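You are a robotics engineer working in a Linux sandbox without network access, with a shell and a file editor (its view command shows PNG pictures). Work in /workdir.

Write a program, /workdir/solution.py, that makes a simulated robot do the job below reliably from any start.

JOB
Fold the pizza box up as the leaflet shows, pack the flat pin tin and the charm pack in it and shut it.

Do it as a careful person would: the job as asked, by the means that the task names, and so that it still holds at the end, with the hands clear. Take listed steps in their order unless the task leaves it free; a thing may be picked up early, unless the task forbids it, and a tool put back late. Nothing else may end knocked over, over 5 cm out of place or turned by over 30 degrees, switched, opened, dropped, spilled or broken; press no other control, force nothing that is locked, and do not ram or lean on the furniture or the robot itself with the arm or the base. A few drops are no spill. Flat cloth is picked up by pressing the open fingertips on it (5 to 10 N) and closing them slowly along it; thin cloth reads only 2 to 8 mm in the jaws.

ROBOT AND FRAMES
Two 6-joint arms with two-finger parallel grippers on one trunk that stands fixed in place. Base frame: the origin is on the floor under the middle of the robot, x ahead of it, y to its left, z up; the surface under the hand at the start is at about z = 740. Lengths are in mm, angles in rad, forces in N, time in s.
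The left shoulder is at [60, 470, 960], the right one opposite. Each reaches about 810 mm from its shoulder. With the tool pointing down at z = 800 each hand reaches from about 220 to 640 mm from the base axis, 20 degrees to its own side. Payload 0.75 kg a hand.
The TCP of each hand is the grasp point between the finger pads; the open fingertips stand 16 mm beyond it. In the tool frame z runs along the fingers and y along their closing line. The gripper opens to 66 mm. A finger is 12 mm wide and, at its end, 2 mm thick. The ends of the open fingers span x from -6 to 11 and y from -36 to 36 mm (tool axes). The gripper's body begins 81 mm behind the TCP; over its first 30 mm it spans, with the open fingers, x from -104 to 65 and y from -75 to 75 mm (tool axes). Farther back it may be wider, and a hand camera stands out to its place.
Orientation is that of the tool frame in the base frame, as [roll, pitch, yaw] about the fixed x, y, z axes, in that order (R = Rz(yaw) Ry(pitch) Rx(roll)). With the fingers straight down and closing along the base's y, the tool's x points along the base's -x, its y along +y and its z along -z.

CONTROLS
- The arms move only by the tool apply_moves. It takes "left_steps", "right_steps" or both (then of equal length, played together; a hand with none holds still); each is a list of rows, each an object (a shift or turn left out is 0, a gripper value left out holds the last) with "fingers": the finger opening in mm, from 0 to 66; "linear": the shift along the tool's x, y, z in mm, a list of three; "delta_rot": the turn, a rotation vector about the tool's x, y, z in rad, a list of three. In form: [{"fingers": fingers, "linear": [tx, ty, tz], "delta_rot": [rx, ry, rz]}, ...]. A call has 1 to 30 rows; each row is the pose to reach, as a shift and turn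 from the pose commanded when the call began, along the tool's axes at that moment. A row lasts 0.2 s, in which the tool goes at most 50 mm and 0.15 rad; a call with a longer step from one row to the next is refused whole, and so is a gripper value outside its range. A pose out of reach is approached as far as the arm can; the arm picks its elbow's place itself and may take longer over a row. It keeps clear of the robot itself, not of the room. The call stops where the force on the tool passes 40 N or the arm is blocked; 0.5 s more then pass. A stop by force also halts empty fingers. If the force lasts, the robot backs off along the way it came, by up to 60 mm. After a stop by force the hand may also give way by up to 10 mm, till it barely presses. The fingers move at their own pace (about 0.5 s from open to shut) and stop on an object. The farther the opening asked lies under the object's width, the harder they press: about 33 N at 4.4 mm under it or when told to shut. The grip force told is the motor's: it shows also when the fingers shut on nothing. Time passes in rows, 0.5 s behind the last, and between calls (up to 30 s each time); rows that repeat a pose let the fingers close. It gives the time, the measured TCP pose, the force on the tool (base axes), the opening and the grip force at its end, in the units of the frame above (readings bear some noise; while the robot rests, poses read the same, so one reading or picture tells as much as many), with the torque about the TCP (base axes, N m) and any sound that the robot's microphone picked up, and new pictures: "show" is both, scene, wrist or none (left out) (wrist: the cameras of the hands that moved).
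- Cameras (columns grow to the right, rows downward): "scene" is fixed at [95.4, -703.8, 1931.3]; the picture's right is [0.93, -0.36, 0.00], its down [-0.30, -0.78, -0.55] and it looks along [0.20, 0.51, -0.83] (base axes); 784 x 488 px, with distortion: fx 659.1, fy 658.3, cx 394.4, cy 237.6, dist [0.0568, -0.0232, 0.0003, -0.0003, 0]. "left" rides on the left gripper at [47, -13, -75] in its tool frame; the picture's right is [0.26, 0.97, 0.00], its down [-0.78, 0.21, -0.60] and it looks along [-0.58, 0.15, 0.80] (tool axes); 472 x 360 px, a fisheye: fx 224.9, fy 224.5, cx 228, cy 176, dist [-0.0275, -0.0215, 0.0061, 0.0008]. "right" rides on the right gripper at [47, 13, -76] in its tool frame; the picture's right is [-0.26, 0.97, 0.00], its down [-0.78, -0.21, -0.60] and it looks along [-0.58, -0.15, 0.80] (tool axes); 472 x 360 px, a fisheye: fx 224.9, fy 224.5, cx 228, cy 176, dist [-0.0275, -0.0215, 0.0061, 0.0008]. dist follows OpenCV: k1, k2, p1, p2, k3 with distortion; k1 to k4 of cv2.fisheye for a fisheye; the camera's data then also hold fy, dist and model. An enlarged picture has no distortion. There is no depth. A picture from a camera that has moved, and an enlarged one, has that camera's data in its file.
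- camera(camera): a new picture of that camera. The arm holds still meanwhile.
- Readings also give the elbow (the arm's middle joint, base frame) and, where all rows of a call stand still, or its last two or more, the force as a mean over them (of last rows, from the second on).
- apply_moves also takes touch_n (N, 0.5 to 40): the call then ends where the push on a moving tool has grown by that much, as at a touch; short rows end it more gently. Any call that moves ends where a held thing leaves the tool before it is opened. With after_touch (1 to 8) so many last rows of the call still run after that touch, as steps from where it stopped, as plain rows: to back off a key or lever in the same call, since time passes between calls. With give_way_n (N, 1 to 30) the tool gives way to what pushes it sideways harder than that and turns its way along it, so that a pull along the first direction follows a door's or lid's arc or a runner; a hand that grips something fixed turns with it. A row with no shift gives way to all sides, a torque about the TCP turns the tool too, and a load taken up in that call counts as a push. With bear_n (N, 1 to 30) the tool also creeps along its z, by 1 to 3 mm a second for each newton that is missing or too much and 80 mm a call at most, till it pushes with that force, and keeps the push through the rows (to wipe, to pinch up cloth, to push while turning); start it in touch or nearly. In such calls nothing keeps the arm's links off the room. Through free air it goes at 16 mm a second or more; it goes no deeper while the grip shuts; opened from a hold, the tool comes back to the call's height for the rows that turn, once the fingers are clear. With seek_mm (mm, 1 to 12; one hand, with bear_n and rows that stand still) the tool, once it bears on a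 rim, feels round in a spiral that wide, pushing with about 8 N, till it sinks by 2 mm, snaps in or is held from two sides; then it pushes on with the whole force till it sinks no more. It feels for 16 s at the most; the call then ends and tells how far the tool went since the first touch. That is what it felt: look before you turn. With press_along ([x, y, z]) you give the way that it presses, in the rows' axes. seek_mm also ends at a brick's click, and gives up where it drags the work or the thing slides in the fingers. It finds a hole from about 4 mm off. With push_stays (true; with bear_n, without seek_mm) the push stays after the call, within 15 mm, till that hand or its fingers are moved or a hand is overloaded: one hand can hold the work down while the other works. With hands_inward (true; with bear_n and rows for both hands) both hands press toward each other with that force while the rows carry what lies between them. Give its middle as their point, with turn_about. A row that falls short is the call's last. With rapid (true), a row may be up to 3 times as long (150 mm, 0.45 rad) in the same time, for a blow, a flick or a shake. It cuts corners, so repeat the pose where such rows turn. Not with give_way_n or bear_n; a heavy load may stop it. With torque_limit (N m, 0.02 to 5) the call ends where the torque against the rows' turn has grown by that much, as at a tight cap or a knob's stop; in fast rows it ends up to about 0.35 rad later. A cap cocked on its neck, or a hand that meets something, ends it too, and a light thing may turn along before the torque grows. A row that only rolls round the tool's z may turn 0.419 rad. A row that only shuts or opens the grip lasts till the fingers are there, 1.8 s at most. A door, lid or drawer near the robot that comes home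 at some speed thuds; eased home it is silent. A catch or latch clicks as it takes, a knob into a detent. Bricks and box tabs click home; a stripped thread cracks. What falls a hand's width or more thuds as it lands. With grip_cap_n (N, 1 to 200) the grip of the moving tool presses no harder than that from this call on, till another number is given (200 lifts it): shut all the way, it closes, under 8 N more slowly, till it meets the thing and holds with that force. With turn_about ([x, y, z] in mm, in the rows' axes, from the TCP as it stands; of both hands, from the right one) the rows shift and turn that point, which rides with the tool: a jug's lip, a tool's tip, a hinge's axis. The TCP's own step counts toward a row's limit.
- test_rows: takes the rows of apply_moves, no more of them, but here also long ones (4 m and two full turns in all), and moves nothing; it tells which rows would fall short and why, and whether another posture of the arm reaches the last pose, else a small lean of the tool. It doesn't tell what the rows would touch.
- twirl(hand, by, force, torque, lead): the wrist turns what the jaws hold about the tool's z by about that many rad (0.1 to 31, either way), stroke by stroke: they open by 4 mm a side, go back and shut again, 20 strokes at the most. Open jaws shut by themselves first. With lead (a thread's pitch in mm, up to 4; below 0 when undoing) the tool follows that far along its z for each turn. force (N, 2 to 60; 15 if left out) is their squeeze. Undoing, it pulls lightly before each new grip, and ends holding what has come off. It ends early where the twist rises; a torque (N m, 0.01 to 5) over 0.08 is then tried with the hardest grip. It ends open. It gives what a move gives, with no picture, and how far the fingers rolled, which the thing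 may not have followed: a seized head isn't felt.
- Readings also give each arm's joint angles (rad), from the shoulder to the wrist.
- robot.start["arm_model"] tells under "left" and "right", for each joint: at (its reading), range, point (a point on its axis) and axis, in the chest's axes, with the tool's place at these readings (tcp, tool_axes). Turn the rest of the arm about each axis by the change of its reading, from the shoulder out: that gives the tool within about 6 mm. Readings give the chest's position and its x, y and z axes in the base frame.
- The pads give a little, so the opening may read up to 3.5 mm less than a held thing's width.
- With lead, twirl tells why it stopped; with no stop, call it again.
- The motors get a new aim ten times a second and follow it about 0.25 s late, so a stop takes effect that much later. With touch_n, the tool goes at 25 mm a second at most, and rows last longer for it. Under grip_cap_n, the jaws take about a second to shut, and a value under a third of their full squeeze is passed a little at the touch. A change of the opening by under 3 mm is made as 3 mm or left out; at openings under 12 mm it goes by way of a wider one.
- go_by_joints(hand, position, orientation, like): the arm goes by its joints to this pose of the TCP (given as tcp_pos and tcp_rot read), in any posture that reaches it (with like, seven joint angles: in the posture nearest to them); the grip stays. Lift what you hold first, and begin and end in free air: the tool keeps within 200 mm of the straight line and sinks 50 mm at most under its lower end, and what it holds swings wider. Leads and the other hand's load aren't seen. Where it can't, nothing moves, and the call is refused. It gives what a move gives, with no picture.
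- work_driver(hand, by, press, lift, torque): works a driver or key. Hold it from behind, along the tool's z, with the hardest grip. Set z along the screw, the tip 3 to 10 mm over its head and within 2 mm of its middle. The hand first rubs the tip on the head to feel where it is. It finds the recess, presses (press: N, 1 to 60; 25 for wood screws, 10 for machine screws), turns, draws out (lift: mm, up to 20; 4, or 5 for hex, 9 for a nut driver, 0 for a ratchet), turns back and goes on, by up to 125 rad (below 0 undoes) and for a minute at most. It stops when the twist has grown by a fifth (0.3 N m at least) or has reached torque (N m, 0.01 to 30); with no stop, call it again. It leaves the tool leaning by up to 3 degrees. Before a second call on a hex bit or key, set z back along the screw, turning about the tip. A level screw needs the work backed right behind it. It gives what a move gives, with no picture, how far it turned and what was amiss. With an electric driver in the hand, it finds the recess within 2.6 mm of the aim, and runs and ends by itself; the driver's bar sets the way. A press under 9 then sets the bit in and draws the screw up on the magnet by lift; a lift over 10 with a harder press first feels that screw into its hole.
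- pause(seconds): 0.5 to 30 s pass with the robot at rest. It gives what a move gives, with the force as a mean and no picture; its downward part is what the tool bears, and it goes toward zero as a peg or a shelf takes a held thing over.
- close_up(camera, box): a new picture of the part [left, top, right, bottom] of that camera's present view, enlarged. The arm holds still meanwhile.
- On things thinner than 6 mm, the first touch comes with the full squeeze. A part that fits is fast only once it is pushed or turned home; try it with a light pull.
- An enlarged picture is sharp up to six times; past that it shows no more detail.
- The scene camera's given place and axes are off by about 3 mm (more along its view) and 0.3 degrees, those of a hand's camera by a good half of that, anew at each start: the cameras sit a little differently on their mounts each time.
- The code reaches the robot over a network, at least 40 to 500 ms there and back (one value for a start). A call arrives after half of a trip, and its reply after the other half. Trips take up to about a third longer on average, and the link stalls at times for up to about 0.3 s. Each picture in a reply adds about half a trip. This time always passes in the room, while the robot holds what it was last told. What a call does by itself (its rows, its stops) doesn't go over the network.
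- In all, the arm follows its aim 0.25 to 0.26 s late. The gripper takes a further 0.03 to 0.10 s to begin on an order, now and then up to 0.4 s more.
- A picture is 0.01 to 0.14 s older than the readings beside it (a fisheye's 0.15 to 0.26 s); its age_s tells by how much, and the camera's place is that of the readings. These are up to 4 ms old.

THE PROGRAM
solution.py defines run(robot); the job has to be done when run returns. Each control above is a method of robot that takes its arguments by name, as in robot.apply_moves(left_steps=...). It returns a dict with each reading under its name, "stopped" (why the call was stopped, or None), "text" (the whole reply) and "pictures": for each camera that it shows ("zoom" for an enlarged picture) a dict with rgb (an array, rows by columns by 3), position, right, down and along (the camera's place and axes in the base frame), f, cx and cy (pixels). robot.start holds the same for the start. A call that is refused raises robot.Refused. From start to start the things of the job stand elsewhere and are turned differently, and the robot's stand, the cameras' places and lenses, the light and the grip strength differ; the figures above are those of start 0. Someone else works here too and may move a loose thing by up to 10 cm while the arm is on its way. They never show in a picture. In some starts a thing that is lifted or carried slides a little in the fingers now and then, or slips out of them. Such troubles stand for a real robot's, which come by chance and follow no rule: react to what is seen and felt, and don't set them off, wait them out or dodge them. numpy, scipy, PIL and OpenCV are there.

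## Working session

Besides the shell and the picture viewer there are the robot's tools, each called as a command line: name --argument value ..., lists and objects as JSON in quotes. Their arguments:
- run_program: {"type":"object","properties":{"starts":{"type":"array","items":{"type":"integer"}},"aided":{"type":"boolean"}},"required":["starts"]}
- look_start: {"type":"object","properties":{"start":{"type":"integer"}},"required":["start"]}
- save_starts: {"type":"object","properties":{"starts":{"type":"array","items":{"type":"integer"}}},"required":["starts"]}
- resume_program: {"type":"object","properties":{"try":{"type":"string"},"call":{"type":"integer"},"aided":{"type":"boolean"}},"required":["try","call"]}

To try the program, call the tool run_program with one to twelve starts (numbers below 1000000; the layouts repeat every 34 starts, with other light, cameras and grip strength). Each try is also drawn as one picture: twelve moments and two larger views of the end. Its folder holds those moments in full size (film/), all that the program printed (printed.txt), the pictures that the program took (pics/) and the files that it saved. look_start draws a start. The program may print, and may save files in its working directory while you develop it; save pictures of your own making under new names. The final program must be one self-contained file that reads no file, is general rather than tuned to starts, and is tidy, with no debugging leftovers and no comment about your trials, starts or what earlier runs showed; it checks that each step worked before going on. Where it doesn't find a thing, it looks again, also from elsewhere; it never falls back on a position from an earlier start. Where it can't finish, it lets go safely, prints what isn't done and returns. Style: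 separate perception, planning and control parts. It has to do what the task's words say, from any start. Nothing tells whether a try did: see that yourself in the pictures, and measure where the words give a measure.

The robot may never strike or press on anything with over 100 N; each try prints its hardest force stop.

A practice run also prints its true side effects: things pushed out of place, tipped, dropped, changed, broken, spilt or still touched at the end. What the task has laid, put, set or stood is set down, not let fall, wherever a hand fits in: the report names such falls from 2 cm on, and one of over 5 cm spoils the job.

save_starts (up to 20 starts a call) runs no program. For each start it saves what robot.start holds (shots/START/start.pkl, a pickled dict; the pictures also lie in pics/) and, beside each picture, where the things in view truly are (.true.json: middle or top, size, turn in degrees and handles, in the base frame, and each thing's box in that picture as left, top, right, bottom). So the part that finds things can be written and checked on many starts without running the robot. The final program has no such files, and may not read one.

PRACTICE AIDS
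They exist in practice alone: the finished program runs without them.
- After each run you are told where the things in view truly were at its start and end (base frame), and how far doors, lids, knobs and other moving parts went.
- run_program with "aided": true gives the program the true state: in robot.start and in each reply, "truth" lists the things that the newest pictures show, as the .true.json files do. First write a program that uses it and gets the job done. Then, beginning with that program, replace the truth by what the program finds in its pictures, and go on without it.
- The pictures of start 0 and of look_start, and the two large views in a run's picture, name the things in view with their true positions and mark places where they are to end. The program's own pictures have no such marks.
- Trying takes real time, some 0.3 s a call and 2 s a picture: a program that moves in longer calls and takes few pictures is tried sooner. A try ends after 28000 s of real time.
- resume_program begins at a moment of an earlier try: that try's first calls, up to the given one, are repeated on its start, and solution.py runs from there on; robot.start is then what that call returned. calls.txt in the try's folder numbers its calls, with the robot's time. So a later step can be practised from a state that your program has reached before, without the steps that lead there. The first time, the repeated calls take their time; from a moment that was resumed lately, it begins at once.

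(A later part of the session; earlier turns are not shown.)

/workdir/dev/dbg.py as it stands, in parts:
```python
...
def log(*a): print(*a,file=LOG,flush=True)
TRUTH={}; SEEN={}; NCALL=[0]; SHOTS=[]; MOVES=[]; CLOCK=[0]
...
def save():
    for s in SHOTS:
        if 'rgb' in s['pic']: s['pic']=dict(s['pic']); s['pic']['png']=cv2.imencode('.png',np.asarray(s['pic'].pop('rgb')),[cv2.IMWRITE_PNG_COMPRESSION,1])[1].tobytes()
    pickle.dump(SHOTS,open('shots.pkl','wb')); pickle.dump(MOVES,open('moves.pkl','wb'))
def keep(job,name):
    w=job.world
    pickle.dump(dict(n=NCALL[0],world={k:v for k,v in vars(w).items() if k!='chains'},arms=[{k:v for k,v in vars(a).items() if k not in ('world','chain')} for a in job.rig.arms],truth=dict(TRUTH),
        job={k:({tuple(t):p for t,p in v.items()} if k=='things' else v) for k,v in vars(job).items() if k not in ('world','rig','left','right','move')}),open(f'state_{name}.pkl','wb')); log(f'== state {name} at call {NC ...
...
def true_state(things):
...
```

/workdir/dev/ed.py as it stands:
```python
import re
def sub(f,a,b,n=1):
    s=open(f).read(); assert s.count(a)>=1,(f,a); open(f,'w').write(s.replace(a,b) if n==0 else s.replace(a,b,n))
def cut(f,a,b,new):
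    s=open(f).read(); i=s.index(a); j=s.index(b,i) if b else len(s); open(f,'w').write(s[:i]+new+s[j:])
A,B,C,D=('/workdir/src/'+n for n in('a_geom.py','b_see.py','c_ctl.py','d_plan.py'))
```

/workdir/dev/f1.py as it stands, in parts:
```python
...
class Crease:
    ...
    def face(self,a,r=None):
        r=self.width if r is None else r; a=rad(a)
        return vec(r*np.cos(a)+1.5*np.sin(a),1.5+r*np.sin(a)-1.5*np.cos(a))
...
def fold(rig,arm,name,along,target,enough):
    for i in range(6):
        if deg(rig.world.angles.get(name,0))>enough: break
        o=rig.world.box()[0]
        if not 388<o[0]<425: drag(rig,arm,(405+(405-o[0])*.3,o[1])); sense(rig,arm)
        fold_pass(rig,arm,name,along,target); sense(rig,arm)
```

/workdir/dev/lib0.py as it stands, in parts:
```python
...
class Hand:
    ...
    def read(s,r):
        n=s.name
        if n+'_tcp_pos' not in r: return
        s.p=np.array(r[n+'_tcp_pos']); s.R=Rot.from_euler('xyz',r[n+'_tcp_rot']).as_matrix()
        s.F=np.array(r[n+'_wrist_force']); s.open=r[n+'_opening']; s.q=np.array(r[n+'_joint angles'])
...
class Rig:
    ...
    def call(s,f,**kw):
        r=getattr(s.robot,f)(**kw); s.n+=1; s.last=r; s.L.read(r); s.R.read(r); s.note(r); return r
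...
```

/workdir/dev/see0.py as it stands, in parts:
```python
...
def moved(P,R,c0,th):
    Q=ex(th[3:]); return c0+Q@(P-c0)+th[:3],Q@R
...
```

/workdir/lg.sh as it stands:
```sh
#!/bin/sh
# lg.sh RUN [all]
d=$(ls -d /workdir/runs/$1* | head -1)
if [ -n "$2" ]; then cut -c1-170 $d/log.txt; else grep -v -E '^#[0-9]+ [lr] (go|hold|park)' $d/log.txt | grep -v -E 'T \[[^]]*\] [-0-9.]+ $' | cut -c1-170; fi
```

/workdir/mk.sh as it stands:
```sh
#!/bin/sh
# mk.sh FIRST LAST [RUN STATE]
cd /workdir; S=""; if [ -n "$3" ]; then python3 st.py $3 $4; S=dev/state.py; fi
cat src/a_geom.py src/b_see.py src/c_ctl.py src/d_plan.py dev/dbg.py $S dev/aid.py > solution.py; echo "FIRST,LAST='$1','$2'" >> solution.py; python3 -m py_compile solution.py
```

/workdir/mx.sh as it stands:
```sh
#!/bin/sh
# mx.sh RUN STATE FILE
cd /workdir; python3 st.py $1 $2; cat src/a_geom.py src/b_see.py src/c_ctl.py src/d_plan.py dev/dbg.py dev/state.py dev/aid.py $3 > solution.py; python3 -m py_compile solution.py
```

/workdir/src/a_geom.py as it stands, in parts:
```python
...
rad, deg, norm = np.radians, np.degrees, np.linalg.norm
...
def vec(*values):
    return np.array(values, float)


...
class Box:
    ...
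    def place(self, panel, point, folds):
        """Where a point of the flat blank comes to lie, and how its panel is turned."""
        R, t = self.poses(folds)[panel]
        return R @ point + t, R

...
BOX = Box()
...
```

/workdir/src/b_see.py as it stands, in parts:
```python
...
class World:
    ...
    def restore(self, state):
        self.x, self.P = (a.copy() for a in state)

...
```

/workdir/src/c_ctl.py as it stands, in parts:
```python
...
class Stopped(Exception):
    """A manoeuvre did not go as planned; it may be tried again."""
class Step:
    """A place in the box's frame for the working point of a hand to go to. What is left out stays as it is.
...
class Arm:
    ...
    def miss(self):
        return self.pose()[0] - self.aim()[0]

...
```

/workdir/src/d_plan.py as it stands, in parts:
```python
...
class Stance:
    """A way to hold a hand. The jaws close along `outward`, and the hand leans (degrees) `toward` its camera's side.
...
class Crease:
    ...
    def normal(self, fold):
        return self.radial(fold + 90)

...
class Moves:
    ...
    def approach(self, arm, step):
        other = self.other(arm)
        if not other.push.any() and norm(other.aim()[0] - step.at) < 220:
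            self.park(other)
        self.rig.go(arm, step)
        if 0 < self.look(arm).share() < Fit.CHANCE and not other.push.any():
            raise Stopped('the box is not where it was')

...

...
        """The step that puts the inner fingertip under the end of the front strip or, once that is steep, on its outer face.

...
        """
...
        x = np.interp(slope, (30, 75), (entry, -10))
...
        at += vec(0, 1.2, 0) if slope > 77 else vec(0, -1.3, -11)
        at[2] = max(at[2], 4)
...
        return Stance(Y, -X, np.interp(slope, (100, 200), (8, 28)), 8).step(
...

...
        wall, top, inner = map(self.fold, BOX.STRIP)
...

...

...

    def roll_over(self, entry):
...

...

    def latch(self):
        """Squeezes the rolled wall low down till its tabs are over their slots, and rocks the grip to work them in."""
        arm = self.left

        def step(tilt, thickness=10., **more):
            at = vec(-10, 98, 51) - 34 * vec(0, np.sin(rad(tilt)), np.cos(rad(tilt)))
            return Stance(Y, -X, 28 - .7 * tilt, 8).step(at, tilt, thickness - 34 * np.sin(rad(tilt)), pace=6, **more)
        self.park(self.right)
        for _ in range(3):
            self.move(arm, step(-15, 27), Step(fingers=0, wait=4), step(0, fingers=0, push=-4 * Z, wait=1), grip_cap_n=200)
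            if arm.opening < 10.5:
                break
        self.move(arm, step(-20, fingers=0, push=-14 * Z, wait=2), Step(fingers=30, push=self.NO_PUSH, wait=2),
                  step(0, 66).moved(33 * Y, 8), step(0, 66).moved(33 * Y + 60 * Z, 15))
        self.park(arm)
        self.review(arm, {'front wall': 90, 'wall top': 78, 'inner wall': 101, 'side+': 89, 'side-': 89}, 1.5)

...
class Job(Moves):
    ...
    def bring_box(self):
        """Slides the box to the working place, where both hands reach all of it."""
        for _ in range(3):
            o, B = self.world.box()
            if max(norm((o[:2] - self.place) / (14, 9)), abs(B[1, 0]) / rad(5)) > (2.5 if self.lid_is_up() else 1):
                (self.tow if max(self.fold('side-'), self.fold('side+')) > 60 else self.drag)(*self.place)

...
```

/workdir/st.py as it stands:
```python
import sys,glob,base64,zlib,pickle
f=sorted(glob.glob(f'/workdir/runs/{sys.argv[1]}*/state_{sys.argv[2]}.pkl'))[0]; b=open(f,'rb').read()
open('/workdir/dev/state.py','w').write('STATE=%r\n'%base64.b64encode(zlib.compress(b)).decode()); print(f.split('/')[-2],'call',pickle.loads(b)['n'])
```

```bash
cd /workdir && cat runs/104*/log.txt
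```

```text
415.7 [392.7, -16.9, 799.0]
417.3 [392.8, -17.4, 798.5] 41.8 [81.5, 71.1, 45.7, 100.9, 100.8, 92.0, 92.0] [398.0, -3.0, 766.0]
419.0 [392.9, -17.5, 798.4] 41.8 [82.0, 70.9, 46.1, 100.9, 100.8, 92.0, 92.0] [398.0, -3.0, 766.0]
420.6 [393.0, -17.6, 797.9] 41.7 [82.3, 70.9, 46.4, 100.5, 100.5, 92.0, 92.0] [398.0, -4.0, 766.0]
422.2 [392.8, -17.8, 797.1] 41.5 [82.5, 70.9, 47.0, 100.0, 100.0, 92.0, 92.0] [398.0, -4.0, 766.0]
423.8 [393.0, -17.9, 796.2] 41.5 [82.8, 70.5, 48.2, 99.5, 99.5, 91.9, 91.9] [398.0, -4.0, 766.0]
425.5 [393.1, -17.8, 795.2] 41.3 [83.1, 69.8, 50.0, 98.8, 98.8, 91.9, 91.9] [398.0, -4.0, 766.0]
427.1 [393.0, -17.8, 794.1] 41.5 [83.3, 69.0, 52.3, 98.0, 98.0, 91.9, 91.9] [398.0, -4.0, 766.0]
```

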